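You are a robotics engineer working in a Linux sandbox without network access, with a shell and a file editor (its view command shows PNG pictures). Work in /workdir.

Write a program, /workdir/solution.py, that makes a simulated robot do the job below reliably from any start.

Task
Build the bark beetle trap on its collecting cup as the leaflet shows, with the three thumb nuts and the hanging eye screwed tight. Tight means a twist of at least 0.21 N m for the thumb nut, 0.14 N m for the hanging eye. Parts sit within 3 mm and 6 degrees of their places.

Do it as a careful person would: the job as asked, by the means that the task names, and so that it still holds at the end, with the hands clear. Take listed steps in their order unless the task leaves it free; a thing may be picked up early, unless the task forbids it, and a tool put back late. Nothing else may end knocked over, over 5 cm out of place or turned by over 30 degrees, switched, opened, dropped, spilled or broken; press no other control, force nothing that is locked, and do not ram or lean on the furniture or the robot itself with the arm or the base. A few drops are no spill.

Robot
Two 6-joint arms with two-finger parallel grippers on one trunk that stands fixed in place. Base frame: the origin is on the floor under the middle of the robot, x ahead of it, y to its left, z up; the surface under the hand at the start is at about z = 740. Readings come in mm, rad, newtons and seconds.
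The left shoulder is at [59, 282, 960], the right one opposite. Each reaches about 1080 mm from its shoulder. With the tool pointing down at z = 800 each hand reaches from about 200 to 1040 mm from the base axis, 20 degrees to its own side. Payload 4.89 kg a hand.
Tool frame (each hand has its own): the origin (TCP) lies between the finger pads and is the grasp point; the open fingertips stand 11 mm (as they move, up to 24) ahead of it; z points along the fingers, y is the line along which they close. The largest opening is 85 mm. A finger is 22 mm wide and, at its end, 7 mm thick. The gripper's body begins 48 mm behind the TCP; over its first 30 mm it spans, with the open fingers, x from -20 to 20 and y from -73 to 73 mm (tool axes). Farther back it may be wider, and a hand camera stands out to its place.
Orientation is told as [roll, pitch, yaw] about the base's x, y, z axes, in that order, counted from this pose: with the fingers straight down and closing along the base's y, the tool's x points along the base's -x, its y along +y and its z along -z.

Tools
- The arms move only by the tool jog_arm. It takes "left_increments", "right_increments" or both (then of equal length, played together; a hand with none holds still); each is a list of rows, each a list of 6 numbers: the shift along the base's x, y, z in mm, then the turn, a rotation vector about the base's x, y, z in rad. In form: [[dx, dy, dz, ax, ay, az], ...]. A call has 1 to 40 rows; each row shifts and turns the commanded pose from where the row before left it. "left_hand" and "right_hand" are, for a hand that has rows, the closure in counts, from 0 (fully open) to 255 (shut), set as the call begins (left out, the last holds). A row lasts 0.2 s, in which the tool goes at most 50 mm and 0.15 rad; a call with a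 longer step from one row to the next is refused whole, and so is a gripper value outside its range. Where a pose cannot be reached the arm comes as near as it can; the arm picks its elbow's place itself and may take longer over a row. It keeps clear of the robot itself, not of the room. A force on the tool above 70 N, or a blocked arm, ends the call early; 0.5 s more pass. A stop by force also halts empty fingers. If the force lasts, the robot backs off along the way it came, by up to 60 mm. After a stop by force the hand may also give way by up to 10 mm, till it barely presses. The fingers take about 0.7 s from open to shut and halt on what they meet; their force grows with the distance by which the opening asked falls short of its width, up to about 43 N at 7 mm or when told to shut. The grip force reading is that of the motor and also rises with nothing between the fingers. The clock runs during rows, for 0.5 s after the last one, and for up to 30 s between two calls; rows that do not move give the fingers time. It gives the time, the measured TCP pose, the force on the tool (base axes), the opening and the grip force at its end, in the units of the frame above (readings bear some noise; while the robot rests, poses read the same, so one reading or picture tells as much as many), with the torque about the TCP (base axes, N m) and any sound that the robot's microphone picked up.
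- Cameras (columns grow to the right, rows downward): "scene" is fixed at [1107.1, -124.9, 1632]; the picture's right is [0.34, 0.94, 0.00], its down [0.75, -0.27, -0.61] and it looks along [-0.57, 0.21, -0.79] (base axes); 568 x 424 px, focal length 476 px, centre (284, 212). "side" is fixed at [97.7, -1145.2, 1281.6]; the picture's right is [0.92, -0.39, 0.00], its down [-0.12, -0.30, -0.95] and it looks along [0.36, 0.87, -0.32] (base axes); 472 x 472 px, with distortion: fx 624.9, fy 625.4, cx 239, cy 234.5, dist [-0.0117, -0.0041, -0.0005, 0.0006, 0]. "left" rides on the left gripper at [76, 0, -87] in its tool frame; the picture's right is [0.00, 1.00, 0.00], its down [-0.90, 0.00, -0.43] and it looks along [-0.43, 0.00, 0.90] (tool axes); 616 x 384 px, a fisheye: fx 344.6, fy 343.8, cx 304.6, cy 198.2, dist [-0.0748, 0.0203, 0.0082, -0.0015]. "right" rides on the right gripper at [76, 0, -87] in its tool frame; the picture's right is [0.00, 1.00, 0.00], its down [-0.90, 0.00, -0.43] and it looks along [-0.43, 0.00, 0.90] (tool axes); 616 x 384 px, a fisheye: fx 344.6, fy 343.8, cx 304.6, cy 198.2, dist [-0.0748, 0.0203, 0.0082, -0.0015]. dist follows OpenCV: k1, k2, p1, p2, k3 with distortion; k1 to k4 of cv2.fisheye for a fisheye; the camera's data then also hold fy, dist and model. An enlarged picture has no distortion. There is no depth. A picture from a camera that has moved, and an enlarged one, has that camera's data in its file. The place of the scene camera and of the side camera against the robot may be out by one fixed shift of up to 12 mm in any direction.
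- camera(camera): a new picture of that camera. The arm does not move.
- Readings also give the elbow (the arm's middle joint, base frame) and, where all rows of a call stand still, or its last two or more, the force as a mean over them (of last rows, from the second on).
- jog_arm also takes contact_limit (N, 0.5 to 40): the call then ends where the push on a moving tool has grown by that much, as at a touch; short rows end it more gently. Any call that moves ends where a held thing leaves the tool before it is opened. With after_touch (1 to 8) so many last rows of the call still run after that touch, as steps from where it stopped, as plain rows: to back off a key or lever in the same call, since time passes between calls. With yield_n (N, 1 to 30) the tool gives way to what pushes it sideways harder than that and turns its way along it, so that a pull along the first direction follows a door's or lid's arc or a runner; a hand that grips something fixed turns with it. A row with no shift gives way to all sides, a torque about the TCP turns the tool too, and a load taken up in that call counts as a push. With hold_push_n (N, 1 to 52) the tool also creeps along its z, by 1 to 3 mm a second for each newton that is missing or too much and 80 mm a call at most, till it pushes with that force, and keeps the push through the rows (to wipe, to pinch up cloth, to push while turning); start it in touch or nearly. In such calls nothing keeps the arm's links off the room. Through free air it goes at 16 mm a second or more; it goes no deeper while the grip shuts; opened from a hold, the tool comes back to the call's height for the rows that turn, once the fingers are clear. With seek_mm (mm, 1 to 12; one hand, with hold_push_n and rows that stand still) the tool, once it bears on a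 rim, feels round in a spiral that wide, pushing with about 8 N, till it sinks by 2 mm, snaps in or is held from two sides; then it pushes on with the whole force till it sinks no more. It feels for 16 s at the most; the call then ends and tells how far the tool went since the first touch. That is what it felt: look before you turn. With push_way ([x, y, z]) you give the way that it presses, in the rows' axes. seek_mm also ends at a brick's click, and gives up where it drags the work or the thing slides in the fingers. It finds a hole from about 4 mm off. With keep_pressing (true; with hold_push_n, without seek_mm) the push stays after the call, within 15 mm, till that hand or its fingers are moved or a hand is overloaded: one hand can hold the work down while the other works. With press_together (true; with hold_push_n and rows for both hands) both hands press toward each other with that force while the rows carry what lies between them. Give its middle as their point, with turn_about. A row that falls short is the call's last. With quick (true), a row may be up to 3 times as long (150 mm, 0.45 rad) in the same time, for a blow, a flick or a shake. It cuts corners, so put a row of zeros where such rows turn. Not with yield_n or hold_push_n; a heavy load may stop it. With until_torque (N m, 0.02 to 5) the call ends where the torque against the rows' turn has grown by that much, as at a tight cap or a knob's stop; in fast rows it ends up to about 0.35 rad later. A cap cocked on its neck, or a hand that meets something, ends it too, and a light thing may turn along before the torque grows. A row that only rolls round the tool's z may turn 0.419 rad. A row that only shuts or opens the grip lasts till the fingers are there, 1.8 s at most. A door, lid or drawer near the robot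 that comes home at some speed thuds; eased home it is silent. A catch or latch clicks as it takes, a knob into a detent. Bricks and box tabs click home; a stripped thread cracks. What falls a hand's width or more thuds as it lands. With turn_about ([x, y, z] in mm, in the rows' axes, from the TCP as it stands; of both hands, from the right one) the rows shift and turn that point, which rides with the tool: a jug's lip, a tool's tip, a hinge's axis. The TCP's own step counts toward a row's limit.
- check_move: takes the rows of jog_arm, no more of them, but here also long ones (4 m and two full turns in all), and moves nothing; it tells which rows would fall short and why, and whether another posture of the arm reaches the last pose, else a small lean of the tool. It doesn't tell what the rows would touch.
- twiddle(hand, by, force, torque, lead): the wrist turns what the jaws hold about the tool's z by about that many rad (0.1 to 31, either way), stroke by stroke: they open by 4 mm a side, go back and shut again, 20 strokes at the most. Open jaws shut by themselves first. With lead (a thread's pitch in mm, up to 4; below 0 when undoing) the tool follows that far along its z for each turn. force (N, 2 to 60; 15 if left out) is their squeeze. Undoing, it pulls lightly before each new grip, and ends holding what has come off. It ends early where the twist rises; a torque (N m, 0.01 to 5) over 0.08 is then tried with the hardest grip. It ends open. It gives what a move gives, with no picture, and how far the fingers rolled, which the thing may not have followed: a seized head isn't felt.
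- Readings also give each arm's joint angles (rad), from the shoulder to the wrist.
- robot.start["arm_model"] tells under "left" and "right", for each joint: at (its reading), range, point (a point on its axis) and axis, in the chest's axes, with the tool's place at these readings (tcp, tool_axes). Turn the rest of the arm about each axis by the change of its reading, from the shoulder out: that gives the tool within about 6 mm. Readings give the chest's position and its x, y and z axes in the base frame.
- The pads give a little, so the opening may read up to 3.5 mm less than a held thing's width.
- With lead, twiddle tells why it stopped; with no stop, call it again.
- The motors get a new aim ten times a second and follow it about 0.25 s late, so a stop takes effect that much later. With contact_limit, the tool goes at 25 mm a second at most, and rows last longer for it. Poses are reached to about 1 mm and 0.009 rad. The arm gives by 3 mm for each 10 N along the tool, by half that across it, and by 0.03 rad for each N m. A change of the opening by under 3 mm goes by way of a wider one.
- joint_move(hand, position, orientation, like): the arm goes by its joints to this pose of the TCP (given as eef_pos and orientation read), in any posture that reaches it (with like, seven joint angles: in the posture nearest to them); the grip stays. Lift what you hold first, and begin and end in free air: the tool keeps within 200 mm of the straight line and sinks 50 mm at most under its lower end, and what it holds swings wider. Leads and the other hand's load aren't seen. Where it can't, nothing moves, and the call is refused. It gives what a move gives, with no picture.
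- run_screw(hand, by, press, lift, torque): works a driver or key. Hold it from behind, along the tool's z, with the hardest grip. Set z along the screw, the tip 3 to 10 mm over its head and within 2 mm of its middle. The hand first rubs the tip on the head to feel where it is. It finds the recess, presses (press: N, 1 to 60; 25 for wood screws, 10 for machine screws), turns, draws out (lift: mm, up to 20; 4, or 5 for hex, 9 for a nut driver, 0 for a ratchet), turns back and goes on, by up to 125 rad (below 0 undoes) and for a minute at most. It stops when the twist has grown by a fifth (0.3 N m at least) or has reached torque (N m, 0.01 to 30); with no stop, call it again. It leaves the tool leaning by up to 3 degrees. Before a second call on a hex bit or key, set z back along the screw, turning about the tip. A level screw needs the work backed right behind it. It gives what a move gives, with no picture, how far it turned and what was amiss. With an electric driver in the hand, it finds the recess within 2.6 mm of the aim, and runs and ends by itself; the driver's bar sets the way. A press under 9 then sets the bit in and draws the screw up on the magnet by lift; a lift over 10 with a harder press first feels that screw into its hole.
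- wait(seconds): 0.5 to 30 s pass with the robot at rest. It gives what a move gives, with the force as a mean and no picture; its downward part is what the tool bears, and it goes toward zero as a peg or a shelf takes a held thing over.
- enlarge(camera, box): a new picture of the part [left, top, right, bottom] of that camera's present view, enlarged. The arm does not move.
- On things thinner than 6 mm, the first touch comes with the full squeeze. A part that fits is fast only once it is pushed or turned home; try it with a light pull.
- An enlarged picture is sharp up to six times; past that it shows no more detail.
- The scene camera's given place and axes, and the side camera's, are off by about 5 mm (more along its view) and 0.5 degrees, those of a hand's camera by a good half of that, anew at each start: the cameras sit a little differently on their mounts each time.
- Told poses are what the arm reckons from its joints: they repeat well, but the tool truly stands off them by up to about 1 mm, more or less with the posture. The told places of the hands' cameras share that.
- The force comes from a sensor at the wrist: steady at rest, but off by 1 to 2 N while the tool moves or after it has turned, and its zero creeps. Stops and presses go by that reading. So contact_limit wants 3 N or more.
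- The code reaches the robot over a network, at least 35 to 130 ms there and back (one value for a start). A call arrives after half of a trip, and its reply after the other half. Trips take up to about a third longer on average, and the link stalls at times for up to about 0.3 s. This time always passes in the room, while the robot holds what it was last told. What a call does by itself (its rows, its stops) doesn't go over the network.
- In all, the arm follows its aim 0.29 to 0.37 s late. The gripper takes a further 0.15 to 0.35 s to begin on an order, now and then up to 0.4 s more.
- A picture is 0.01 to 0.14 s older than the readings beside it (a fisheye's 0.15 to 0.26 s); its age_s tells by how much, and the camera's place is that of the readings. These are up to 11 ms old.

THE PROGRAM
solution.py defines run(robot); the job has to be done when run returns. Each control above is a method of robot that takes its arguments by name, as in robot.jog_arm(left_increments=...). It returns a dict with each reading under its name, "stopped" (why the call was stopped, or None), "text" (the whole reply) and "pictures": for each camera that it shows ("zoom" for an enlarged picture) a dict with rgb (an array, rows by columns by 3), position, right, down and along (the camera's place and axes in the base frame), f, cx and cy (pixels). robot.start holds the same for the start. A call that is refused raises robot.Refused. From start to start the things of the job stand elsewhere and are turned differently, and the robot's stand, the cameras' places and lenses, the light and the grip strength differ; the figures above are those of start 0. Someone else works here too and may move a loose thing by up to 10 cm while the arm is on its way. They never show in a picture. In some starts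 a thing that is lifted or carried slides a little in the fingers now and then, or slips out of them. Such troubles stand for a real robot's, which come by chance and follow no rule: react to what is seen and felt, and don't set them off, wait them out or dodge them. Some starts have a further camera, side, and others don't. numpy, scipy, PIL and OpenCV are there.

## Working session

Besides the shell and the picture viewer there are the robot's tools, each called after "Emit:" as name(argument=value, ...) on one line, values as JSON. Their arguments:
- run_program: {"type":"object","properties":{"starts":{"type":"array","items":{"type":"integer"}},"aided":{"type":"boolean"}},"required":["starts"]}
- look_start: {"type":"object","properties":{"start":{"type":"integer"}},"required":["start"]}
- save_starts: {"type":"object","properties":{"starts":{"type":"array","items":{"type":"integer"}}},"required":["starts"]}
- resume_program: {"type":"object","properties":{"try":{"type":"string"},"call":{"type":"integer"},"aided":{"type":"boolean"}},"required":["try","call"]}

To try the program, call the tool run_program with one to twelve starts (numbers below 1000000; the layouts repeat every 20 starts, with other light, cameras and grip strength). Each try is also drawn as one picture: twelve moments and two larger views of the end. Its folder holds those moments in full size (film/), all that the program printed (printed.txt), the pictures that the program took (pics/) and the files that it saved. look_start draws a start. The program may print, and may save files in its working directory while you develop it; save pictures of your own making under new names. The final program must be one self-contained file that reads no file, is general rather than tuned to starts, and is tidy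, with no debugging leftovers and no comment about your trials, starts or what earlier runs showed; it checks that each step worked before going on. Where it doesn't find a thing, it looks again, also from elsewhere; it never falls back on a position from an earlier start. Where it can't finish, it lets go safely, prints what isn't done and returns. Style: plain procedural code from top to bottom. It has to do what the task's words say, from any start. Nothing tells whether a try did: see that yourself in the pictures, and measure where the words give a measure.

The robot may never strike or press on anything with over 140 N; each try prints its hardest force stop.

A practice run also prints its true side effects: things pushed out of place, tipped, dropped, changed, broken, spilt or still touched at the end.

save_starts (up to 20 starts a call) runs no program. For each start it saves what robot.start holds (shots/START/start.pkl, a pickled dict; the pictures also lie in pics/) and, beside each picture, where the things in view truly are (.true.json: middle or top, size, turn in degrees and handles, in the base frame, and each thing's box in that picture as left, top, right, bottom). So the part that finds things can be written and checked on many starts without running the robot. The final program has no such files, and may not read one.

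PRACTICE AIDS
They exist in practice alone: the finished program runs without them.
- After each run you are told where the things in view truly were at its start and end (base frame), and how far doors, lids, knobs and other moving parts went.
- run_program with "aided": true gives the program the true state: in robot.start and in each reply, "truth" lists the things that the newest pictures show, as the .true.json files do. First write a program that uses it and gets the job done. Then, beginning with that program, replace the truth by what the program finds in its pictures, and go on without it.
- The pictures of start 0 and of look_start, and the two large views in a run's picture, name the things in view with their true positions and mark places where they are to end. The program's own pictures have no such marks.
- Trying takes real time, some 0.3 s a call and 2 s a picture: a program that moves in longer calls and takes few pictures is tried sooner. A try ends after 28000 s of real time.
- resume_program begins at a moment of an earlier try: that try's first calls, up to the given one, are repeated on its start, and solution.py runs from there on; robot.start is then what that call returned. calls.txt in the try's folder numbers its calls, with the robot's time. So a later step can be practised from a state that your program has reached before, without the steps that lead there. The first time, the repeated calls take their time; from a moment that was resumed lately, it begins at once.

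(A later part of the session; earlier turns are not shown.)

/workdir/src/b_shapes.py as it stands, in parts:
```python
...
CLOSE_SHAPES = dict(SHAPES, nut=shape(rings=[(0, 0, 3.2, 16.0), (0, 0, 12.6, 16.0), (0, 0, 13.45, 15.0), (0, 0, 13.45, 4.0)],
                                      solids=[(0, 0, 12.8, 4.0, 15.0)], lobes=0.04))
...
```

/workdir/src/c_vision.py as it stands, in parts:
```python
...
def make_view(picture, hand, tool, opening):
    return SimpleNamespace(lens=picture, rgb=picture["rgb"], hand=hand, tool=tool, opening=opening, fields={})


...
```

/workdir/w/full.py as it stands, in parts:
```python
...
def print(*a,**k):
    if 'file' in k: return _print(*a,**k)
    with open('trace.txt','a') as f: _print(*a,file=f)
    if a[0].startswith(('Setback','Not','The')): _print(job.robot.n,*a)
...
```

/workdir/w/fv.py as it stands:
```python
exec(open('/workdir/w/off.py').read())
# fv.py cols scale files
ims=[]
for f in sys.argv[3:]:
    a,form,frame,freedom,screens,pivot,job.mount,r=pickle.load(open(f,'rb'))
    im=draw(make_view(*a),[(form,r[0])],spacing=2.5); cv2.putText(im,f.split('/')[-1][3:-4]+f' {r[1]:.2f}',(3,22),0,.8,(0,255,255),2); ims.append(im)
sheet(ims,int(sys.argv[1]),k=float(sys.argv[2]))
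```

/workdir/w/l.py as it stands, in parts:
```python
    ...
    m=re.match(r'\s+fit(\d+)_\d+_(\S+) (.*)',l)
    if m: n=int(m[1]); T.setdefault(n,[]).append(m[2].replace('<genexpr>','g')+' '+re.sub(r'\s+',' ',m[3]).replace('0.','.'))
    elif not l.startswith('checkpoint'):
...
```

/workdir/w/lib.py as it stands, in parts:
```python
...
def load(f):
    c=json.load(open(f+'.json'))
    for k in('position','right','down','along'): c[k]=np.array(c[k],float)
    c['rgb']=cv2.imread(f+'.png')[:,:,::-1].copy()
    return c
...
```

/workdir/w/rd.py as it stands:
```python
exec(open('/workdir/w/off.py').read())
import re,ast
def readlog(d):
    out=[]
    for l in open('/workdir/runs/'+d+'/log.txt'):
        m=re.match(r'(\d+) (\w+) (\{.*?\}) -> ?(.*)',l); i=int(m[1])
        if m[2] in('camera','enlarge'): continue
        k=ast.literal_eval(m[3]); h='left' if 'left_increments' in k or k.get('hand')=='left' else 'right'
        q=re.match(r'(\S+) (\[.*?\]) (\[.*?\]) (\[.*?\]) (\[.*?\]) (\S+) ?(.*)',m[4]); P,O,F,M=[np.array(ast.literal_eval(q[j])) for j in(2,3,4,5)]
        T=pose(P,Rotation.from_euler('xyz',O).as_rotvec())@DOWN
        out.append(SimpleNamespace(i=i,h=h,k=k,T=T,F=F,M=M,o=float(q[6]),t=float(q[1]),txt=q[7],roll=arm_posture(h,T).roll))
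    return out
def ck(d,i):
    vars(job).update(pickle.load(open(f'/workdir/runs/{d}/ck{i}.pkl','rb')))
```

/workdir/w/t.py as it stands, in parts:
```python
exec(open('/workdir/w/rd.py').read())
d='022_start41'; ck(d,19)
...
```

View /workdir/w/a.png

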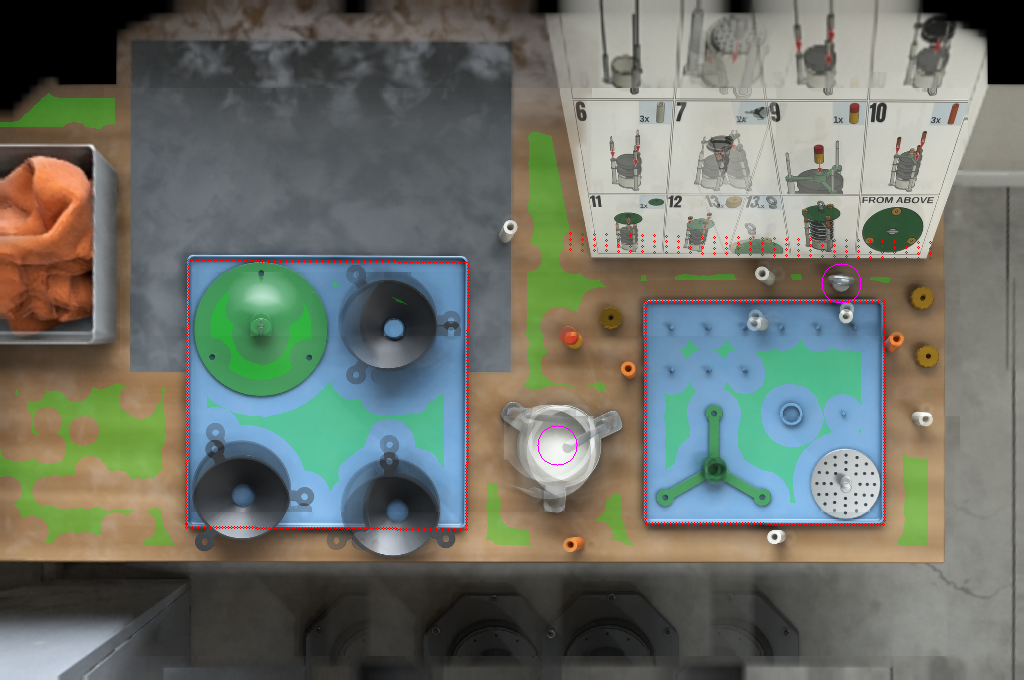

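```bash
cd /workdir && python3 w/l.py 022_start42 66 104 | cut -c1-170; python3 w/l.py 022_start42 183 190 | cut -c1-170; for s in 40 41 44 45 49 56 57; do grep confirm_seat runs/022_start$s/trace.txt | head -1; done
```

```text
66 R 1x[0 0 0|0.00] o28 > 819.6 -159.3 792.5 | -.00 .00 .26 F -0 0 1 M -.04 -.08 .00 o 28.0  
67 R 12x[0 0 293|0.00]  > 819.6 -158.9 1085.2 | -.00 .00 .26 F -1 0 -1 M .00 -.11 -.02 o 28.0  
68 R 14x[-350 -340 15|-0.26]  > 469.1 -499.2 1100.4 | .00 .00 .00 F -1 2 -0 M -.20 -.16 -.03 o 28.0  
69 L 16x[244 -507 -15|-0.50] o85 > 714.8 -7.1 1084.7 | .00 .01 -.51 F 0 2 0 M -.25 .01 -.03 o 85.1  
70 L 3x[0 -0 -51|0.00]  > 715.3 -7.2 1034.2 | .00 .01 -.51 F -0 2 1 M -.20 -.07 -.01 o 85.1  
71 pic locate .68 [ -.28 .25 -.76 -1.68 -1.2 -17.33]
72 L 2x[-0 -0 0|-0.01] o18 > 715.3 -7.2 1034.1 | .00 .01 -.51 F -0 1 1 M -.17 -.04 -.02 o 17.9  
73 L 2x[-2 -0 -6|0.00]  > 714.5 -7.4 1028.3 | .00 .01 -.51 F -0 2 1 M -.27 -.03 -.01 o 17.9  
74 L 14x[0 -0 -40|-0.00]  co5.0 > 713.9 -7.4 988.3 | .00 .01 -.51 F 0 -0 0 M .05 .03 .00 o 17.9  
75 L 1x[0 0 0|0.00] o0 > 713.7 -7.6 988.4 | .00 .01 -.51 F -0 -1 -0 M -.07 .10 -.01 o 5.9  
76 L 22x[-91 1 0|-0.00]  co10.0 > 622.7 -7.1 988.1 | .01 .00 -.51 F 2 0 -0 M .10 -.10 -.06 o 5.9  
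77 L 1x[0 0 0|0.00] o18 > 622.8 -7.1 988.1 | .01 .00 -.51 F 0 -0 -1 M .03 .01 -.01 o 17.9  
78 L 6x[0 0 97|0.00]  > 622.5 -6.8 1085.4 | .01 .00 -.51 F 0 0 -1 M .00 .02 -.02 o 17.9  
79 pic locate .40 [ -1.78 .03 -.23 -2.79 3.89 -13.51] | ## install sieve call 79 real 352
80 L 15x[-152 507 15|0.51]  > 471.3 501.0 1099.7 | -.00 .00 -.00 F -0 -3 -0 M .36 -.01 .02 o 17.9  
81 R 11x[186 207 -15|-0.00] o85 > 655.3 -291.3 1084.9 | -.00 -.00 .00 F -0 0 -1 M -.04 -.08 -.02 o 85.1  
82 R 10x[0 0 -235|0.00]  > 655.5 -291.8 850.3 | -.00 -.00 .00 F -0 1 -1 M -.08 -.09 -.02 o 85.1  
83 pic locate .68 [-1.21 -.41 1.87 -7.56 -3.95 -.13]
84 R 2x[-1 -0 0|-0.00] o26 > 654.2 -291.4 850.6 | -.01 -.01 .00 F -1 0 -0 M -.06 -.19 -.02 o 25.5  
85 R 3x[1 -1 -48|0.00]  > 654.7 -292.8 802.1 | -.01 -.01 .00 F -2 1 -0 M -.17 -.24 -.01 o 25.5  
86 R 9x[0 0 -23|-0.00]  co5.0 > 654.9 -293.4 778.5 | -.01 -.01 .00 F 1 0 0 M -.04 .10 .00 o 25.5  
87 R 1x[0 0 0|0.00] o0 > 655.6 -293.3 778.6 | -.01 -.01 .00 F -0 1 0 M -.15 -.03 -.01 o 14.0  
88 R 12x[0 0 306|0.00]  > 654.9 -293.2 1085.3 | -.01 -.01 .00 F 1 -0 -1 M .02 .11 -.02 o 14.0  
89 R 11x[-9 344 0|0.62]  > 646.6 51.6 1084.7 | -.00 -.00 .62 F 2 -3 0 M .41 .35 .01 o 14.0  
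90 R 3x[0 -0 -42|0.00]  > 646.3 51.4 1042.6 | -.00 .00 .62 F 3 -3 -0 M .42 .39 .01 o 14.0  
91 pic g .67 [ -1.11 .06 2.95 -1.8 -.56 -.99] | g .67 [ -1.12 .03 2.99 -13.23 -.89 -2.69]
92 pic g .31 [ .34 .62 .24 .84 -.4 4.09] | g .29 [-6.01 -.32 . 1.39 .37 96. ] | measure_trap .44 [-.08 -.03 .06 . -. .85] | ## The drain sieve did not go on; lining it up
93 R 2x[-0 -1 -1|0.00]  > 646.9 49.5 1042.0 | -.01 .00 .62 F 2 -3 -1 M .39 .36 .01 o 14.0  
94 R 12x[-1 0 -202|0.00]  > 644.8 49.8 839.9 | -.01 .00 .62 F 3 -3 -1 M .44 .42 .01 o 14.0  
95 R 10x[1 -0 -13|-0.00]  co4.0 > 644.6 49.7 834.3 | -.01 .00 .62 F -1 0 1 M .02 -.19 .01 o 14.0 row 7 : the force on the tool changed by as much as was asked; the comman
96 R 18x[0 1 211|-0.00]  > 644.7 50.8 1046.3 | -.01 .00 .62 F -1 -0 -1 M .01 -.10 -.03 o 14.0  
97 R 2x[0 0 0|-0.00]  > 644.7 50.8 1046.3 | -.01 .00 .62 F -1 -0 -1 M .03 -.10 -.03 o 14.0  
98 pic g .77 [ . -.21 .24 -6.72 -15.51 1.3 ] | g .75 [ -. -.22 .25 -11.55 -16.7 4.58]
99 pic g .28 [-.39 -.13 .09 .55 -.12 -.72] | g .26 [-6.72 -1.11 -.07 .65 -.05 91.86] | measure_trap .40 [ .04 .01 . . -. -.68] | ## The drain sieve did not go on; lining 
100 R 2x[1 -0 -4|-0.00]  > 646.2 50.6 1041.9 | -.02 .01 .62 F -1 -1 -1 M .09 -.16 -.01 o 14.0  
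101 R 12x[-1 -1 -202|0.00]  > 645.2 50.0 840.2 | -.02 .01 .62 F -1 -0 -0 M .04 -.10 .00 o 14.0  
102 R 10x[-0 0 -13|-0.00]  co4.0 > 645.1 50.4 834.0 | -.02 .01 .62 F -0 0 1 M -.01 -.05 .01 o 14.0 row 7 : the force on the tool changed by as much as was asked; the comm
103 R 18x[-0 1 212|-0.00]  > 644.6 51.1 1045.9 | -.02 .01 .62 F -0 1 -1 M -.09 -.04 -.02 o 14.0  
104 R 2x[0 0 0|-0.00]  > 644.6 51.1 1045.8 | -.02 .01 .62 F 0 1 -2 M -.19 -.01 -.03 o 14.0  
183 R 17x[0 -0 207|0.00]  > 645.5 51.6 1047.2 | .01 .03 .59 F 0 -0 -2 M .04 .03 -.02 o 14.0  
184 R 2x[1 1 -0|-0.00]  > 646.0 53.2 1047.0 | .01 .03 .59 F -0 -0 -2 M .03 -.02 -.03 o 14.0  
185 pic g .42 [ .81 -1.16 .77 22.78 -24.45 6.24] | g .66 [ 1.31 -.6 4.62 104.76 -113.23 29.34]
186 pic g .31 [ .34 .01 .12 .19 -.95 -.05] | g .29 [-5.71 -.73 .01 .25 -1.15 88.55] | measure_trap .43 [ . .03 .01 -. . -.13] | ## Setback: the right arm did not get wher
187 R 3x[6 1 -0|0.03]  > 651.8 53.7 1046.7 | .12 .14 .64 F 1 -1 -2 M .13 .10 -.02 o 14.0  
188 R 12x[-0 1 -202|0.00]  > 663.2 61.6 911.9 | .10 -.02 .63 F 1 0 3 M .17 -.08 -.04 o 14.0 stops so far: 1, the hardest at 94 N  row 11 : the force on the tool passed it
189 R 8x[0 0 173|0.00]  > 663.6 61.7 1083.2 | .11 -.00 .63 F 0 -1 -2 M .14 .03 -.03 o 14.0 stops so far: 1, the hardest at 94 N 
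190 R 11x[-6 -356 0|-0.59]  > 657.4 -295.3 1084.0 | .12 .15 .04 F -2 2 -3 M -.25 -.25 -.02 o 14.0 stops so far: 1, the hardest at 94 N 
  fit070_013_confirm_seat 0.81 [ -0.26   0.64   0.12   1.78 -24.42  -0.01]
  fit070_013_confirm_seat 0.77 [-0.57  0.93  6.78 11.5   0.9  -0.01]
  fit106_018_confirm_seat 0.30 [ 0.57 -3.02  1.51 21.06 -3.6  -0.01]
  fit070_013_confirm_seat 0.66 [  0.11  -0.29   2.33 -21.64   5.97   0.  ]
  fit083_015_confirm_seat 0.72 [ -0.05  -0.15   1.05 -14.33 -13.5   -0.01]
  fit071_013_confirm_seat 0.79 [-0.4  -0.59  6.83  5.87 -3.54  0.01]
  fit070_013_confirm_seat 0.72 [-0.27 -1.07  7.59  1.24  9.64  0.  ]
```

```bash
cd /workdir && python3 w/l.py 022_start44 51 66 | cut -c1-170;python3 w/l.py 022_start44 78 104 | cut -c1-170; python3 w/l.py 022_start44 313 336 | cut -c1-170; grep found runs/022_start44/trace.txt | cut -c1-420
```

```text
51 R 18x[0 0 0|-2.09] o85 > 757.4 27.7 1085.3 | -.01 -.00 -1.69 F 1 0 2 M .00 -.02 -.04 o 85.2  
52 pic locate .73 [ .36 -.1 -3.16 1.5 -1.33 .99] | ## found holder(663,-142)0.77 sieve(657,-292)0.77 funnel(664,289)0.69 funnel(674,461)0.68 roof(843,437)0.66 funnel(832,
53 R 28x[-287 -527 15|1.69]  > 470.2 -500.0 1100.5 | -.01 -.00 .00 F 0 0 0 M .02 .02 .00 o 85.2  
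54 L 14x[207 -426 -15|-0.35] o85 > 675.9 73.4 1085.2 | -.00 .00 -.35 F 0 0 -0 M .00 -.04 .03 o 85.2  
55 L 10x[0 0 -235|-0.00]  > 676.1 73.8 849.5 | -.00 .00 -.35 F -0 1 0 M -.09 -.12 .04 o 85.2  
56 pic locate .86 [ .05 -.28 -.44 -3.09 -.79 -.05] | ## Setback: the left arm did not get where it was sent (stopped in row 12 (left hand): the held thing left the tool; 
57 L 2x[-1 0 0|-0.00] o28 > 675.2 74.4 849.6 | -.00 .00 -.35 F -0 0 0 M -.02 -.14 .03 o 27.6  
58 L 2x[2 -1 -37|0.00]  > 676.7 73.4 812.8 | -.00 .00 -.35 F 0 0 0 M -.05 -.03 .03 o 27.6  
59 L 10x[0 0 -24|0.00]  co5.0 > 676.9 74.0 788.8 | -.00 .00 -.35 F -0 -0 -0 M .03 -.08 .00 o 27.6  
60 L 1x[0 0 0|0.00] o0 > 676.9 74.0 788.8 | -.00 .00 -.35 F -0 0 0 M .00 -.01 .00 o 14.8  
61 L 12x[0 0 296|0.00]  > 677.0 73.4 1084.2 | -.00 -.00 -.35 F -0 -0 -1 M .04 -.03 -.02 o 0.0 heard: thud  row 12 : the held thing left the tool; 
62 L 1x[0 0 0|0.00] o28 > 677.0 73.4 1084.2 | -.00 -.00 -.35 F -0 -0 -0 M .06 .00 -.03 o 28.0  
63 L 14x[-208 426 16|0.35]  > 468.8 500.2 1100.8 | .00 .00 -.00 F 0 -0 -0 M .04 .05 -.04 o 28.0  
64 R 16x[161 527 -15|0.52] o85 > 631.7 28.2 1085.0 | -.01 .00 .53 F -0 -0 -0 M .06 -.02 .02 o 85.2  
65 R 10x[0 0 -235|-0.00]  > 631.4 27.8 849.6 | -.01 .00 .53 F -1 -0 -0 M .04 -.05 .03 o 85.2  
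66 pic locate .86 [-.06 .15 -.51 1.25 -.22 -.36]
78 R 12x[0 0 297|0.00]  > 589.3 160.5 1085.6 | .01 -.01 .79 F -0 0 -1 M -.02 -.01 -.02 o 28.0  
79 R 18x[-120 -660 15|-0.79]  > 469.6 -499.4 1100.4 | -.00 -.00 .00 F 1 1 1 M -.10 .03 -.03 o 28.0  
80 L 15x[321 -381 -15|-0.01] o85 > 790.3 119.5 1086.3 | .00 .00 -.01 F -0 0 -0 M -.02 -.01 -.02 o 84.8  
81 L 3x[0 0 -51|0.00]  > 790.8 119.6 1035.0 | .00 .00 -.01 F -0 -1 -0 M .10 -.04 -.03 o 84.8  
82 pic locate .80 [-.39 -.01 -.34 -.01 .42 -.19]
83 L 2x[0 -0 0|-0.00] o18 > 790.7 119.6 1035.1 | .00 .00 -.01 F -0 -0 -1 M .02 .02 -.05 o 18.4  
84 L 2x[1 -1 -6|0.00]  > 791.8 117.9 1028.2 | .00 .00 -.01 F -1 -1 0 M .10 -.04 -.01 o 18.4  
85 L 13x[0 1 -40|-0.00]  co5.0 > 791.9 119.1 988.8 | .00 .00 -.01 F 0 0 -1 M -.05 .06 .00 o 18.4  
86 L 1x[0 0 0|0.00] o0 > 791.9 118.6 988.8 | .00 .00 -.01 F 0 -2 -0 M -.02 .03 .00 o 6.0  
87 L 24x[-101 -20 0|-0.00]  co10.0 > 775.1 118.9 992.3 | .02 -.01 -.01 F -1 2 1 M .18 .06 -.03 o 6.0 row 7 : the force on the tool changed by as much as was asked; the co
88 L 1x[0 0 0|0.00] o18 > 775.5 118.2 992.3 | .01 -.01 -.01 F 0 1 0 M .08 .09 -.01 o 18.0  
89 L 6x[0 0 93|0.00]  > 775.7 118.4 1085.5 | .01 -.01 -.01 F -0 -1 0 M .11 .01 -.03 o 18.0  
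90 pic locate .81 [ 1.84 1.99 .2 .52 1.14 -14.2 ] | ## install sieve call 90 real 419
91 L 13x[-126 -404 0|-0.68] o85 > 649.2 -286.0 1085.5 | -.01 -.45 -.70 F 1 1 0 M -.13 .03 -.04 o 85.2  
92 L 10x[0 0 -235|0.00]  > 649.6 -286.0 849.5 | -.01 -.45 -.70 F 0 1 -0 M -.10 -.03 -.03 o 85.2  
93 pic locate .83 [ .45 -.91 -.64 -.57 -1.3 . ] | ## Setback: the fingers did not shut on the drain sieve.
94 L 2x[0 -1 0|0.00] o26 > 650.2 -286.7 850.1 | -.01 -.45 -.70 F 0 1 0 M -.10 -.05 -.03 o 26.4  
95 L 3x[-1 1 -50|-0.00]  > 648.4 -286.4 800.1 | -.01 -.45 -.70 F 1 1 0 M -.08 .04 -.03 o 26.4  
96 L 10x[1 1 -24|0.00]  co5.0 > 649.2 -285.5 775.7 | -.01 -.45 -.70 F 0 1 -0 M -.08 -.04 -.03 o 26.4  
97 L 1x[0 0 0|0.00] o0 > 649.2 -285.6 775.7 | -.01 -.45 -.70 F -0 0 0 M -.02 -.04 .00 o 0.0  
98 L 1x[0 0 0|0.00] o26 > 649.2 -285.5 775.7 | -.01 -.45 -.70 F -0 0 -0 M -.04 -.04 .00 o 26.0  
99 L 12x[0 0 309|0.00]  > 649.2 -284.7 1085.0 | -.01 -.45 -.70 F -0 -0 -0 M .03 -.09 .01 o 26.0  ## install sieve call 99 real 451
100 L 2x[1 -1 0|-0.00] o85 > 649.6 -287.4 1084.8 | -.01 -.45 -.70 F -0 0 -0 M -.05 -.06 .00 o 85.2  
101 L 10x[0 0 -235|0.00]  > 649.7 -287.2 849.7 | -.01 -.45 -.70 F -0 0 0 M .00 -.03 .01 o 85.2  
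102 pic locate .19 [ .1 1.69 .28 3.66 4.22 -.03] | ## Setback: the drain sieve is not where it was.
103 L 10x[0 0 235|0.00]  > 649.5 -286.5 1085.1 | -.01 -.45 -.70 F -0 1 -0 M -.10 -.07 -.03 o 85.2  ## install sieve call 103 real 467
104 L 12x[134 343 0|0.68] o85 > 783.7 56.6 1085.2 | -.01 .00 .00 F -1 -2 0 M .26 -.05 -.05 o 85.2  
313 L 8x[188 12 -15|0.31] o85 > 660.2 511.2 1081.4 | -.01 .00 .30 F -1 -1 -0 M .07 .02 -.08 o 85.2  
314 L 10x[0 0 -227|-0.00]  > 660.7 511.8 854.4 | -.01 -.00 .30 F -0 -1 -1 M .07 .05 -.06 o 85.2  
315 pic locate .85 [ .98 -.27 -.84 -1.9 -2.92 15.2 ] | ## Setback: the left arm did not get where it was sent (stopped in row 8 (left hand): the held thing left the tool;
316 L 2x[1 1 0|-0.01] o16 > 661.2 512.5 854.6 | -.01 -.00 .29 F 0 -0 -1 M .04 .15 -.09 o 16.4  
317 L 2x[-2 1 -25|0.00]  > 659.7 513.9 829.2 | -.01 -.00 .29 F -0 -1 -1 M .15 .10 -.06 o 16.4  
318 L 8x[0 -0 -20|-0.00]  co5.0 > 659.2 513.2 810.6 | -.01 -.00 .29 F -0 0 0 M -.02 -.01 -.02 o 16.4  
319 L 1x[0 0 0|0.00] o0 > 659.0 513.2 810.5 | -.01 .00 .29 F -0 -0 0 M .02 .05 -.06 o 2.8  
320 R 18x[-372 -525 15|-0.38]  > 469.3 -497.7 1101.4 | -.01 .00 .01 F 0 1 0 M -.15 .03 .00 o 28.4  
321 L 11x[0 0 271|0.00]  > 660.0 515.2 980.0 | -.01 -.00 .29 F 1 1 -1 M -.09 .05 .00 o 0.0 row 8 : the held thing left the tool; 
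322 L 1x[0 0 0|0.00] o16 > 658.7 513.4 981.9 | -.01 -.01 .29 F 0 0 -0 M -.07 .06 -.02 o 16.0  
323 L 7x[0 0 105|0.00]  > 658.5 513.2 1086.8 | -.01 -.01 .29 F 0 0 0 M -.07 .07 -.03 o 16.0  ## install funnel call 323 real 1174
324 L 14x[125 -458 0|-0.29] o85 > 784.2 55.4 1087.2 | .00 -.01 -.00 F 0 1 0 M -.10 .00 -.01 o 85.2  
325 pic g .55 [-.16 -.06 -.3 1.85 .41 1. ] | g .55 [-.16 -.07 -.3 1.83 .45 1.05] | measure_trap .63 [-.46 -.17 .05 . -. -4.79]
326 pic confirm_seat .19 [-1.11 .42 -2.4 -6.57 -7.57 -4.57] | ## found funnel(676,473)0.43
327 L 13x[-116 416 0|0.00] o85 > 668.3 472.1 1086.5 | .00 .19 .00 F -0 -0 0 M .03 -.08 .00 o 85.2  
328 pic 
329 pic 
330 L 6x[80 80 0|-0.00] o85 > 748.2 552.2 1086.7 | .00 .19 .00 F -0 -0 0 M .00 -.07 -.01 o 85.2  
331 pic 
332 pic 
333 L 8x[-98 -34 0|0.50] o85 > 649.7 518.1 1086.6 | .00 -.00 .51 F 0 0 0 M -.02 .04 -.03 o 85.2  
334 L 10x[0 0 -227|-0.00]  > 649.8 518.2 860.0 | .00 -.00 .51 F -0 0 0 M -.02 .00 -.02 o 85.2  
335 pic locate .30 [ -.15 1.09 -4.51 -39.2 61.58 54.49] | ## Setback: the funnel is not where it was.
336 L 10x[0 0 227|0.00]  > 649.7 518.4 1087.2 | .00 -.00 .51 F 0 0 -0 M -.03 .03 -.04 o 85.2  ## install funnel call 336 real 1209
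found cup(793,50)0.66
found holder(663,-142)0.77 sieve(657,-292)0.77 funnel(664,289)0.69 funnel(674,461)0.68 roof(843,437)0.66 funnel(832,269)0.62 long(904,-260)0.88 long(901,25)0.88 long(570,-365)0.86 nut(790,-332)0.82 short(790,-242)0.79 vial(736,-399)0.78 short(677,74)0.78 short(826,-225)0.76 short(792,-295)0.76 nut(692,-395)0.76 nut(568,-307)0.75 short(946,147)0.74 short(631,27)0.73 eye(864,-383)0.58
found sieve(678,-263)0.81
found short(679,72)0.86
found funnel(676,473)0.43
found funnel(676,473)0.39
found funnel(676,472)0.30
found
found holder(662,-142)0.72 roof(843,436)0.62 long(904,-260)0.90 long(570,-365)0.84 nut(568,-308)0.79 vial(736,-399)0.79 long(900,25)0.76 nut(693,-394)0.75 nut(858,642)0.36 eye(863,-382)0.53
found
found holder(663,-143)0.74 roof(844,437)0.67 long(905,-260)0.90 long(570,-365)0.89 nut(693,-395)0.78 vial(736,-399)0.78 nut(789,-332)0.76 nut(568,-308)0.73 eye(863,-382)0.57
```

```bash
cd /workdir && r=runs/022_start; python3 w/fv.py 3 .6 ${r}44/fit335* ${r}44/fit093* ${r}44/fit102* ${r}44/fit106_018* ${r}44/fit090* ${r}42/fit079* $(ls ${r}42/fit092*|head -1) ${r}41/fit070* ${r}56/fit071*; python3 -c "
import cv2;print(cv2.imread('w/a.png').shape)"; sed -n '93,97p' runs/022_start44/log.txt | cut -c1-130
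```

```text
(1109, 1109, 3)
93 enlarge {'camera': 'left', 'box': [206, 11, 414, 219]} -> 
94 jog_arm {'left_increments': (2, [0.41, -0.89, 0.0, -0.0, -0.0, 0.0]), 'left_hand': 177} -> 202.8 [650.2, -286.7, 850.1] [-0.007
95 jog_arm {'left_increments': (3, [-1.17, 0.82, -50.02, 0.0, -0.0, -0.0])} -> 204.1 [648.4, -286.4, 800.1] [-0.007, -0.45, -0.696
96 jog_arm {'left_increments': (10, [0.63, 0.52, -24.02, 0.0, 0.0, 0.0]), 'contact_limit': 5.0} -> 206.8 [649.2, -285.5, 775.7] [-
97 jog_arm {'left_increments': (1, [0.0, 0.0, 0.0, 0.0, 0.0, 0.0]), 'left_hand': 255} -> 208.1 [649.2, -285.6, 775.7] [-0.007, -0.
```

View /workdir/w/a.png

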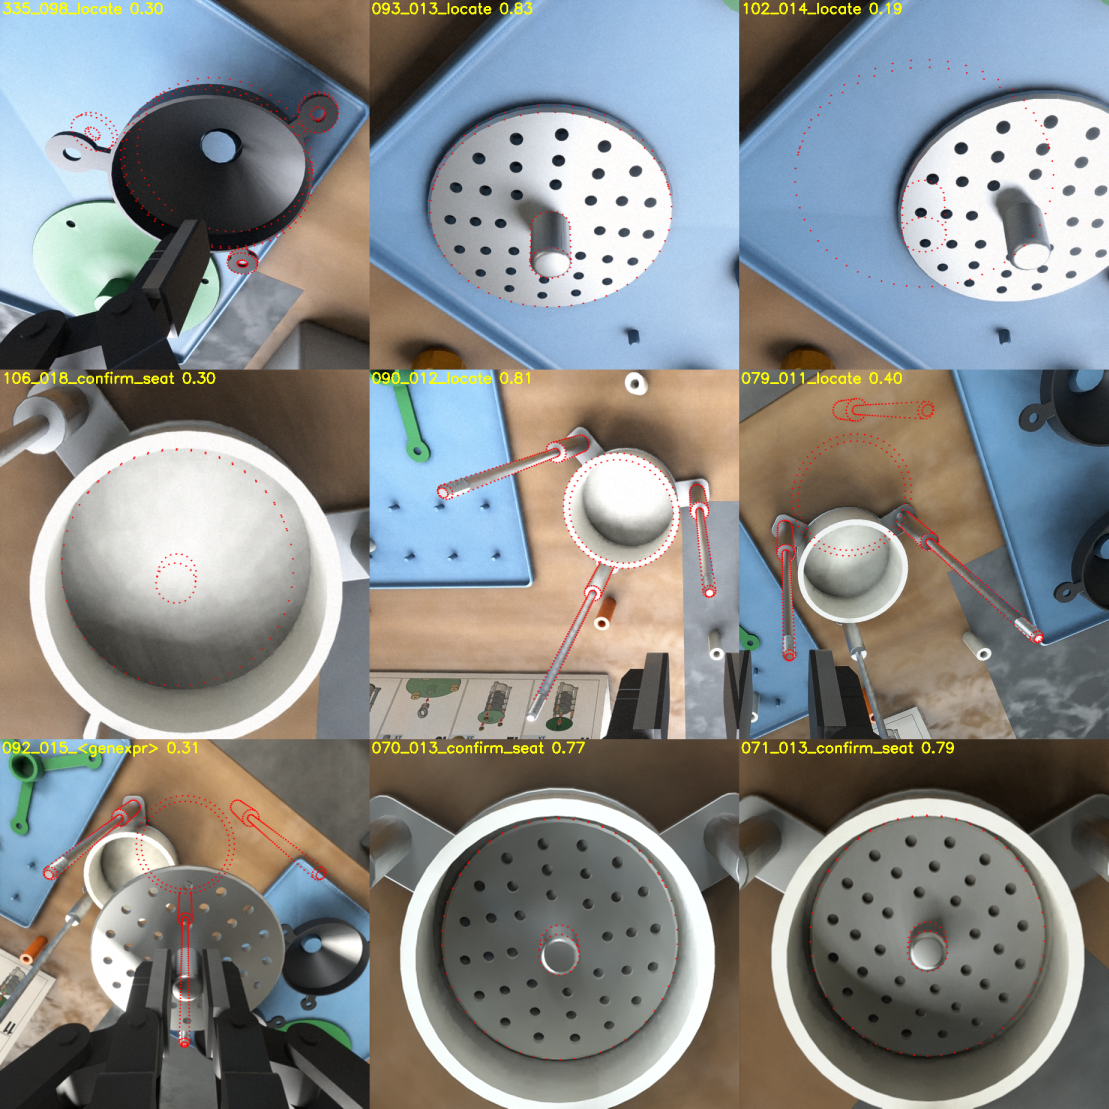

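```bash
cd /workdir && cat > w/st.py <<'E'
exec(open('/workdir/w/rd.py').read())
from collections import defaultdict
def kind_of(form):
    for k,f in CLOSE_SHAPES.items():
        if len(f.drums)==len(form.drums) and len(f.rings)==len(form.rings) and f.drums[:1]==form.drums[:1]: return k
    return 'rods' if len(form.drums)<=3 else 'trap'
def fits(pat):
    for f in sorted(glob.glob('/workdir/runs/'+pat)):
        a,form,frame,freedom,screens,pivot,mount,r=pickle.load(open(f,'rb')); who=f.split('_',3)[3][:-4]
        if who=='<genexpr>': who=('hold' if pivot is not None else 'trap')+('' if freedom[0]<2.5 else '2')
        yield SimpleNamespace(f=f,name=f.split('start')[1].split('_')[0].replace('/fit',':'),view=make_view(*a),form=form,frame=frame,freedom=freedom,screens=screens,pivot=pivot,mount=mount,r=r,who=who,kind=kind_of(form))
if __name__=='__main__' and len(sys.argv)>1 and sys.argv[0].endswith('st.py'):
    D=defaultdict(list)
    for q in fits(sys.argv[1]+'*/fit*.pkl'):
        if q.who[-1]!='2': D[q.who,q.kind].append((q.r[1],q.name,(q.r[0]-q.frame)[2,3]))
    for k,v in sorted(D.items()):
        v.sort(); dz=np.array([x[2] for x in v]); print(*k,len(v),f'med {v[len(v)//2][0]:.2f} dz {dz.min():.1f}/{np.median(dz):.1f}/{dz.max():.1f} |',*[f'{a:.2f}@{n}' for a,n,_ in v[:5]])
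E
python3 w/st.py 022 | sed 's/0\././g'
```

```text
centre_on eye 9 med .80 dz -1.0/-.2/.3 | .72@40:808 .76@40:840 .77@40:812 .77@40:828 .80@40:824
centre_on nut 182 med .92 dz -1.5/-.2/.7 | .86@49:533 .87@49:419 .88@49:489 .88@49:511 .88@49:415
confirm_seat eye 5 med .25 dz -2.5/-1.6/.0 | .21@41:580 .22@41:611 .25@41:602 .25@41:592 .68@40:797
confirm_seat funnel 22 med .79 dz -3.2/-1.0/-.0 | .19@44:365 .19@44:326 .20@44:411 .21@44:339 .21@44:352
confirm_seat holder 5 med .80 dz -.5/-.1/.0 | .77@45:269 .80@41:272 .80@49:284 .80@40:269 .82@57:279
confirm_seat long 15 med .99 dz -.9/.0/1.0 | .98@49:362 .98@41:311 .98@57:343 .99@40:347 .99@41:330
confirm_seat nut 11 med .96 dz -.8/-.2/1.2 | .95@49:403 .96@45:391 .96@40:660 .96@41:535 .96@40:389
confirm_seat roof 5 med .67 dz -1.7/-1.1/-.6 | .63@40:368 .65@45:370 .67@49:383 .70@57:384 .71@41:370
confirm_seat short 37 med .97 dz -.6/.2/1.1 | .32@44:171 .87@44:293 .87@44:234 .87@45:228 .89@44:312
confirm_seat sieve 15 med .79 dz .1/6.5/7.6 | .30@44:106 .66@45:070 .72@49:083 .72@57:070 .77@41:070
confirm_seat vial 5 med .80 dz 1.9/2.3/2.4 | .74@41:292 .78@57:298 .80@40:288 .83@49:303 .84@45:288
hold eye 4 med .72 dz -5.5/-1.5/5.0 | .64@40:780 .67@40:793 .72@40:788 .82@40:785
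hold funnel 34 med .72 dz -2.4/-.0/1.6 | .61@49:181 .62@40:245 .62@45:166 .63@45:245 .63@45:087
hold holder 10 med .78 dz -.4/-.1/.0 | .66@41:268 .67@40:265 .68@45:265 .77@40:261 .77@41:264
hold long 16 med .90 dz -.8/-.3/.3 | .78@45:300 .80@49:334 .82@57:309 .83@40:300 .84@41:322
hold nut 39 med .89 dz -.7/-.1/.8 | .87@45:382 .87@49:399 .87@57:619 .88@57:417 .88@57:659
hold roof 10 med .63 dz -.3/-.0/.6 | .49@49:379 .52@40:364 .53@57:380 .56@41:366 .56@45:366
hold short 39 med .90 dz -1.3/-.2/2.1 | .79@49:136 .79@45:220 .81@44:226 .83@44:304 .83@49:235
hold sieve 52 med .66 dz -5.7/-.0/3.2 | .42@42:185 .56@42:149 .56@42:265 .57@42:426 .59@42:338
hold vial 5 med .86 dz -1.4/-1.0/-.3 | .83@40:280 .85@45:280 .86@49:295 .86@57:290 .86@41:284
locate cup 54 med .69 dz -4.4/.0/5.7 | .40@42:079 .60@45:040 .61@56:045 .61@56:041 .63@49:042
locate eye 3 med .53 dz -2.0/-.6/-.5 | .40@41:664 .53@41:656 .75@40:772
locate funnel 21 med .82 dz -4.5/-1.0/-.8 | .24@44:361 .30@44:335 .31@44:348 .79@49:247 .79@41:156
locate holder 5 med .72 dz -1.2/-.8/-.6 | .66@45:253 .67@41:256 .72@40:253 .79@57:263 .81@49:268
locate long 15 med .99 dz -1.0/-.8/-.0 | .97@45:331 .98@40:312 .98@40:331 .98@45:312 .99@40:292
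locate nut 17 med .96 dz -1.1/-.8/-.4 | .93@41:451 .93@57:626 .94@57:686 .94@57:606 .95@45:374
locate roof 5 med .73 dz -1.9/-1.7/-1.6 | .63@49:368 .67@45:355 .73@40:353 .76@41:355 .78@57:368
locate short 39 med .95 dz -1.7/-.7/.8 | .71@44:199 .85@44:296 .86@44:180 .86@44:056 .86@44:066
locate sieve 17 med .68 dz -1.3/-.1/2.4 | .19@44:102 .21@56:084 .60@42:272 .61@42:199 .64@42:345
locate vial 5 med .93 dz .3/.5/1.1 | .90@40:272 .92@49:287 .93@57:282 .93@41:276 .94@45:272
measure_trap rods 165 med .68 dz -.1/.0/.1 | .35@42:375 .35@42:281 .36@42:141 .36@40:262 .38@42:434
trap cup 54 med .30 dz -.3/.0/.2 | .26@42:354 .26@42:127 .26@42:134 .27@42:141 .28@42:250
trap trap 111 med .56 dz -.7/-.1/.3 | .12@40:789 .39@57:310 .39@57:317 .43@45:262 .43@45:341
```

```bash
cd /workdir && for a in "40 781 795" "41 382 393" "57 222 235" "57 308 321" "57 396 417"; do set -- $a; echo == $1; python3 w/l.py 022_start$1 $2 $3 | grep -E "pic|co4" | sed -E 's/\| g [^|]*//' | cut -c1-125; done
```

```text
== 40
781 pic g .54 [-.37 -1.78 -.16 -.63 -.64 7.07] 
782 pic measure_trap .96 [-.98 -.24 -.01 . -.01 -.01]
784 R 12x[-0 0 -17|-0.00]  co4.0 > 576.6 103.5 1059.5 | -.03 .03 .68 F 1 -1 1 M .18 .18 .01 o 8.5 row 8 : the force on the to
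785 pic g .82 [ -1.9 .57 -5.05 -1.74 -4.39 -59.17] | ## The hanging eye did not go on; lining it up again.
788 pic g .72 [ 1.98 -.66 5.66 12.95 36.37 -12.65] 
789 pic g .12 [ 2.52 -6.9 -.1 1.59 .35 -9.43] 
790 pic measure_trap .96 [-.99 .05 -.01 -. -.01 .01]
792 R 12x[-1 -0 -17|0.00]  co4.0 > 575.7 89.2 1059.7 | -.03 .03 .52 F 1 -2 1 M .24 .12 .02 o 8.5 row 8 : the force on the too
793 pic g .67 [ .25 .03 .83 -38.78 -17.4 67.55] 
== 41
382 pic g .92 [ .03 .01 .39 2.23 .81 -178.5 ] 
383 pic g .48 [-.24 -.33 .06 .01 -.13 .71] 
384 pic measure_trap .95 [ .3 .72 .02 -.01 . .46]
386 R 12x[-0 0 -17|0.00]  co4.0 > 582.3 57.3 1027.0 | -.00 -.01 .24 F -1 0 -0 M -.08 -.06 .01 o 27.5 row 6 : the force on the
387 pic g .93 [ .02 .02 -.06 -2.12 -.94 -1.99] | ## The thumb nut did not go on; lining it up again.
390 pic g .92 [-. . . -1.22 -.04 -.11] 
391 pic g .48 [-.58 -.87 .25 -.44 -.33 -.77] 
392 pic measure_trap .95 [ .12 .47 .01 -. . .45]
== 57
223 pic g .86 [-.05 -.08 .34 1.03 -.09 .11] 
224 pic g .61 [-.57 .84 -.03 .35 .28 1.96] 
225 pic measure_trap .76 [ .21 .48 .05 -.01 -. 1.32] | ## The short spacer did not go on; lining it up again.
227 R 10x[-0 -0 -13|0.00]  co4.0 > 584.9 -9.6 1031.2 | .01 -.80 1.06 F -0 0 0 M -.04 -.02 -.04 o 14.8 row 6 : the force on th
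230 pic g .85 [-. -. . .09 -.03 -.28] 
231 pic g .58 [-.29 -.53 .1 .23 .17 -.79] 
232 pic measure_trap .77 [-.18 -.38 -.05 . -. -1.05]
234 R 10x[-0 -0 -13|-0.00]  co4.0 > 583.7 -10.7 1022.7 | .01 -.80 1.06 F -0 -0 -0 M .05 -.05 .00 o 14.8  
== 57
309 pic g .82 [-.16 .01 .41 1.12 .21 -.38] 
310 pic g .39 [-.16 -.39 -.05 -1.66 .2 -5.41] 
311 pic measure_trap .87 [ .07 .09 .01 .01 .01 -.21] | ## The long spacer did not go on; lining it up again.
313 R 10x[-1 -0 -13|0.00]  co4.0 > 530.3 111.6 1050.7 | -.01 -.15 .54 F -0 -0 0 M -.07 .08 .01 o 16.0 row 6 : the force on th
316 pic g .84 [-.02 -.01 .04 .67 1.03 -.22] 
317 pic g .39 [ .43 .5 -.1 -.41 .27 1.22] 
318 pic measure_trap .85 [ .1 -.45 -.01 .01 .01 -.27]
320 R 10x[-0 1 -13|-0.00]  co4.0 > 529.7 110.8 1041.3 | .00 -.14 .54 F -0 -1 -0 M .05 .00 .01 o 16.0  
== 57
396 pic g .89 [ -.25 -.14 .37 -1.01 1.65 145.79] 
397 pic g .57 [-1.05 .19 -.68 1.19 1.06 -8.25] 
398 pic measure_trap .93 [ .09 -.09 . . . -.24]
400 R 12x[-0 -0 -17|-0.00]  co4.0 > 532.0 112.3 1025.2 | .01 .01 .94 F -1 -1 -1 M .01 .02 .00 o 26.0 row 5 : the force on the
401 pic g .89 [-.05 -. .07 -.09 .21 .25] | ## The thumb nut did not go on; lining it up again.
404 pic g .89 [-.01 . .02 -.22 -.28 .22] 
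405 pic g .57 [-.14 .02 -.38 -.01 1.44 5.14] 
406 pic measure_trap .94 [ .17 .05 .01 . . -.44]
408 R 12x[-0 0 -17|-0.00]  co4.0 > 532.5 112.1 1025.1 | .01 .01 .94 F -1 -1 -1 M -.06 .00 -.01 o 26.0 row 5 : the force on th
409 pic g .89 [-.02 -. .02 .94 -.54 -1.13] | ## The thumb nut did not go on; lining it up again.
412 pic g .88 [ .01 . -.01 -.92 .06 .78] 
413 pic g .56 [-.17 .35 .1 1.73 .48 1.27] 
414 pic measure_trap .93 [ .04 .3 .02 -. -. -.1 ]
416 R 12x[-0 -0 -17|-0.00]  co4.0 > 531.5 112.0 1015.7 | .01 .01 .94 F -1 -1 1 M .09 -.06 -.01 o 26.0 row 11 : the force on t
417 pic g .88 [ .06 .01 .01 3.13 -11.22 -3.19] 
```

```bash
cd /workdir && r=runs/022_start40; python3 w/fv.py 4 .5 $r/fit772* $(ls $r/fit780*|tail -1) $(ls $r/fit785*|tail -1) $(ls $r/fit788*|tail -1) $(ls $r/fit789*|tail -1) $(ls $r/fit793*|tail -1) $r/fit797* $r/fit808*; python3 w/l.py 022_start40 772 850 | grep -v " o52 " | cut -c1-140 | awk 'NR<32||NR>50'
```

```text
772 pic locate .75 [ .05 -.58 -.5 1.05 13.52 13.51]
773 R 2x[1 0 0|0.04] o21 > 685.9 -339.7 850.4 | -.02 .01 -1.51 F -6 -1 -4 M -.11 -.68 .07 o 21.1  
774 R 2x[-0 0 -32|-0.00]  > 684.9 -338.5 818.2 | -.02 .01 -1.51 F -6 -1 -3 M -.11 -.67 .08 o 21.1  
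775 R 12x[1 -1 -36|0.00]  co5.0 > 686.0 -339.1 782.9 | -.02 .01 -1.51 F -0 1 0 M -.10 -.02 .00 o 21.1  
776 R 1x[0 0 0|0.00] o0 > 686.1 -339.1 782.9 | -.02 .01 -1.51 F 0 1 -0 M -.15 -.04 .00 o 8.2  
777 R 12x[0 0 303|0.00]  > 686.2 -339.6 1084.5 | -.02 .01 -1.51 F 0 0 -2 M -.02 .00 -.01 o 8.2  
778 R 18x[-95 453 0|2.14]  > 591.6 113.5 1084.7 | -.01 .01 .63 F 4 0 1 M .10 .36 -.05 o 8.2  
779 R 2x[0 0 -9|-0.00]  > 591.6 113.2 1076.3 | -.01 .01 .63 F 4 1 1 M -.01 .46 -.04 o 8.2  
780 pic g .64 [ .19 -.6 2.25 -3.74 -2.86 34.93] | g .69 [ .15 -.93 2.46 -46. -22.71 62.98]
781 pic g .54 [-.37 -1.78 -.16 -.63 -.64 7.07] | g .55 [-.39 -1.86 -.15 -.94 -.59 7.4 ]
782 pic measure_trap .96 [-.98 -.24 -.01 . -.01 -.01]
783 R 2x[-15 -9 -8|0.04]  > 576.4 103.8 1067.9 | -.04 .03 .68 F 4 1 1 M .08 .40 -.07 o 8.2  
784 R 12x[-0 0 -17|-0.00]  co4.0 > 576.6 103.5 1059.5 | -.03 .03 .68 F 1 -1 1 M .18 .18 .01 o 8.5 row 8 : the force on the tool changed by a
785 pic g .82 [ -1.9 .57 -5.05 -1.74 -4.39 -59.17] | g .65 [ -3.56 .14 -3.54 3.86 -69.31 -101.64] | ## The hanging eye did not go on; lining
786 R 2x[-1 -1 14|-0.08]  > 575.5 102.7 1073.2 | -.05 .06 .59 F -0 0 -0 M -.05 -.02 .00 o 8.2  
787 R 2x[13 9 0|-0.00]  > 588.5 112.0 1073.3 | -.05 .06 .59 F -0 0 -1 M -.06 -.04 .02 o 8.2  
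788 pic g .72 [ 1.98 -.66 5.66 12.95 36.37 -12.65] | g .66 [ -.38 -.54 8.25 5.83 105.45 102.53]
789 pic g .12 [ 2.52 -6.9 -.1 1.59 .35 -9.43] | g .57 [ -.25 -14.46 -.12 -.85 -.31 -63.64]
790 pic measure_trap .96 [-.99 .05 -.01 -. -.01 .01]
791 R 3x[-13 -22 -4|-0.08]  > 575.9 89.8 1069.1 | -.05 .03 .52 F -0 0 -1 M -.09 -.03 .00 o 8.2  
792 R 12x[-1 -0 -17|0.00]  co4.0 > 575.7 89.2 1059.7 | -.03 .03 .52 F 1 -2 1 M .24 .12 .02 o 8.5 row 8 : the force on the tool changed by as
793 pic g .67 [ .25 .03 .83 -38.78 -17.4 67.55] | g .62 [ -2.76 .11 -2.95 19.56 -104.93 -29.47]
794 R 13x[3 -2 -0|-1.50]  un0.1 > 577.9 87.6 1059.8 | -.06 .08 -.98 F -4 0 -3 M .13 -.81 .03 o 8.8  
795 R 1x[0 0 0|0.00] o21 > 577.9 87.6 1059.9 | -.06 .08 -.98 F -2 -0 -2 M -.07 -.23 .00 o 21.1  
796 R 2x[0 0 25|0.00]  > 577.9 87.5 1085.4 | -.06 .08 -.98 F -3 -0 -2 M -.04 -.31 -.02 o 21.1  
797 pic confirm_seat .68 [ .68 -.01 .03 -3.16 -5.4 -5.55]
800 pic centre_on .81 [ .18 .09 .27 -5.34 1.26 41.14]
801 R 10x[0 -1 -32|-0.00]  co6.0 > 576.2 88.0 1055.1 | -.02 .00 2.13 F 0 0 0 M .01 .03 .01 o 52.4  
802 R 23x[0 0 -2|-4.44] o6 un0.08 > 576.3 88.0 1054.2 | -.01 .00 -1.35 F -6 -1 -2 M -.14 -.67 .03 o 8.2 row 20 : the torque grew by the amou
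804 pic centre_on .81 [-.07 -.37 -.95 2.5 -8.45 16.47]
805 R 2x[-0 -0 -0|0.00]  co6.0 > 576.2 88.0 1054.2 | -.01 -.00 1.81 F 0 0 0 M .01 .03 -.01 o 52.4  
830 R 3x[0 0 -3|-0.02] o0 > 576.2 87.9 1052.1 | -.00 -.01 2.68 F -0 -1 6 M .05 .05 .01 o 8.2  
831 R 1x[0 0 0|-0.05]  > 576.2 87.9 1052.1 | -.00 -.01 2.63 F -0 -1 6 M -.03 .10 .03 o 8.2  
832 R 1x[0 0 0|-0.05]  > 576.2 87.9 1052.1 | -.00 -.01 2.59 F -1 -0 5 M -.04 .02 .02 o 8.2  
833 R 1x[0 0 0|-0.05]  > 576.2 87.9 1052.1 | -.00 -.00 2.54 F -1 -0 6 M -.12 .03 .02 o 8.2  
834 R 1x[0 0 0|-0.05]  > 576.2 87.9 1052.1 | -.00 -.00 2.49 F -0 -0 4 M -.06 .06 .03 o 8.2  
836 pic centre_on .82 [ .19 .02 -.26 9.08 -4.12 -1.61]
837 R 2x[0 0 3|-0.00]  co6.0 > 576.1 87.8 1052.3 | -.00 -.01 2.49 F 0 -0 -0 M .06 .00 -.01 o 52.0  
838 R 24x[0 0 -2|-4.80] o6 un0.08 > 576.1 87.9 1052.0 | -.00 -.00 .93 F -1 -0 -0 M -.08 -.14 -.05 o 8.2 row 10 : the torque grew by the amou
840 pic centre_on .76 [-.51 -.23 -.11 9.79 7.69 2.12] | ## The hanging eye is tight at 0.20 N m. | ## Fitted: hanging eye. | ## The trap is 
841 R 2x[-0 -0 0|0.00]  co6.0 > 576.1 87.9 1052.0 | -.00 -.00 .95 F 0 -0 0 M .00 .00 .00 o 52.0  
842 R 3x[0 0 -3|-0.02] o0 > 576.2 87.8 1052.0 | .00 -.00 .93 F -1 -1 6 M .01 -.18 .08 o 8.2  
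843 R 1x[0 0 0|-0.04]  > 576.2 87.8 1052.0 | .00 -.00 .89 F -1 -0 6 M -.08 -.03 .09 o 8.2  
844 R 1x[0 0 0|-0.04]  > 576.2 87.8 1052.0 | .00 -.01 .85 F -1 -0 6 M -.05 .01 .13 o 8.2  
845 R 1x[0 0 0|-0.04]  > 576.2 87.8 1051.9 | .00 -.01 .80 F -1 -0 6 M -.07 -.02 .15 o 8.2  
846 R 1x[0 0 0|-0.04]  > 576.2 87.8 1051.9 | .00 -.01 .75 F -1 -0 6 M -.08 -.02 .17 o 8.2  
847 R 1x[0 0 0|-0.04]  > 576.1 87.8 1051.9 | .00 -.01 .71 F -1 0 6 M -.14 -.02 .20 o 8.2  
849 R 3x[0 0 36|0.00]  > 576.1 87.9 1084.8 | .00 -.00 .70 F -0 0 -0 M -.03 -.04 -.01 o 52.4  
850 R 17x[-106 -588 15|-0.69]  > 469.4 -500.6 1100.2 | .00 .00 .01 F -2 0 -1 M -.08 -.21 .02 o 52.4  
```

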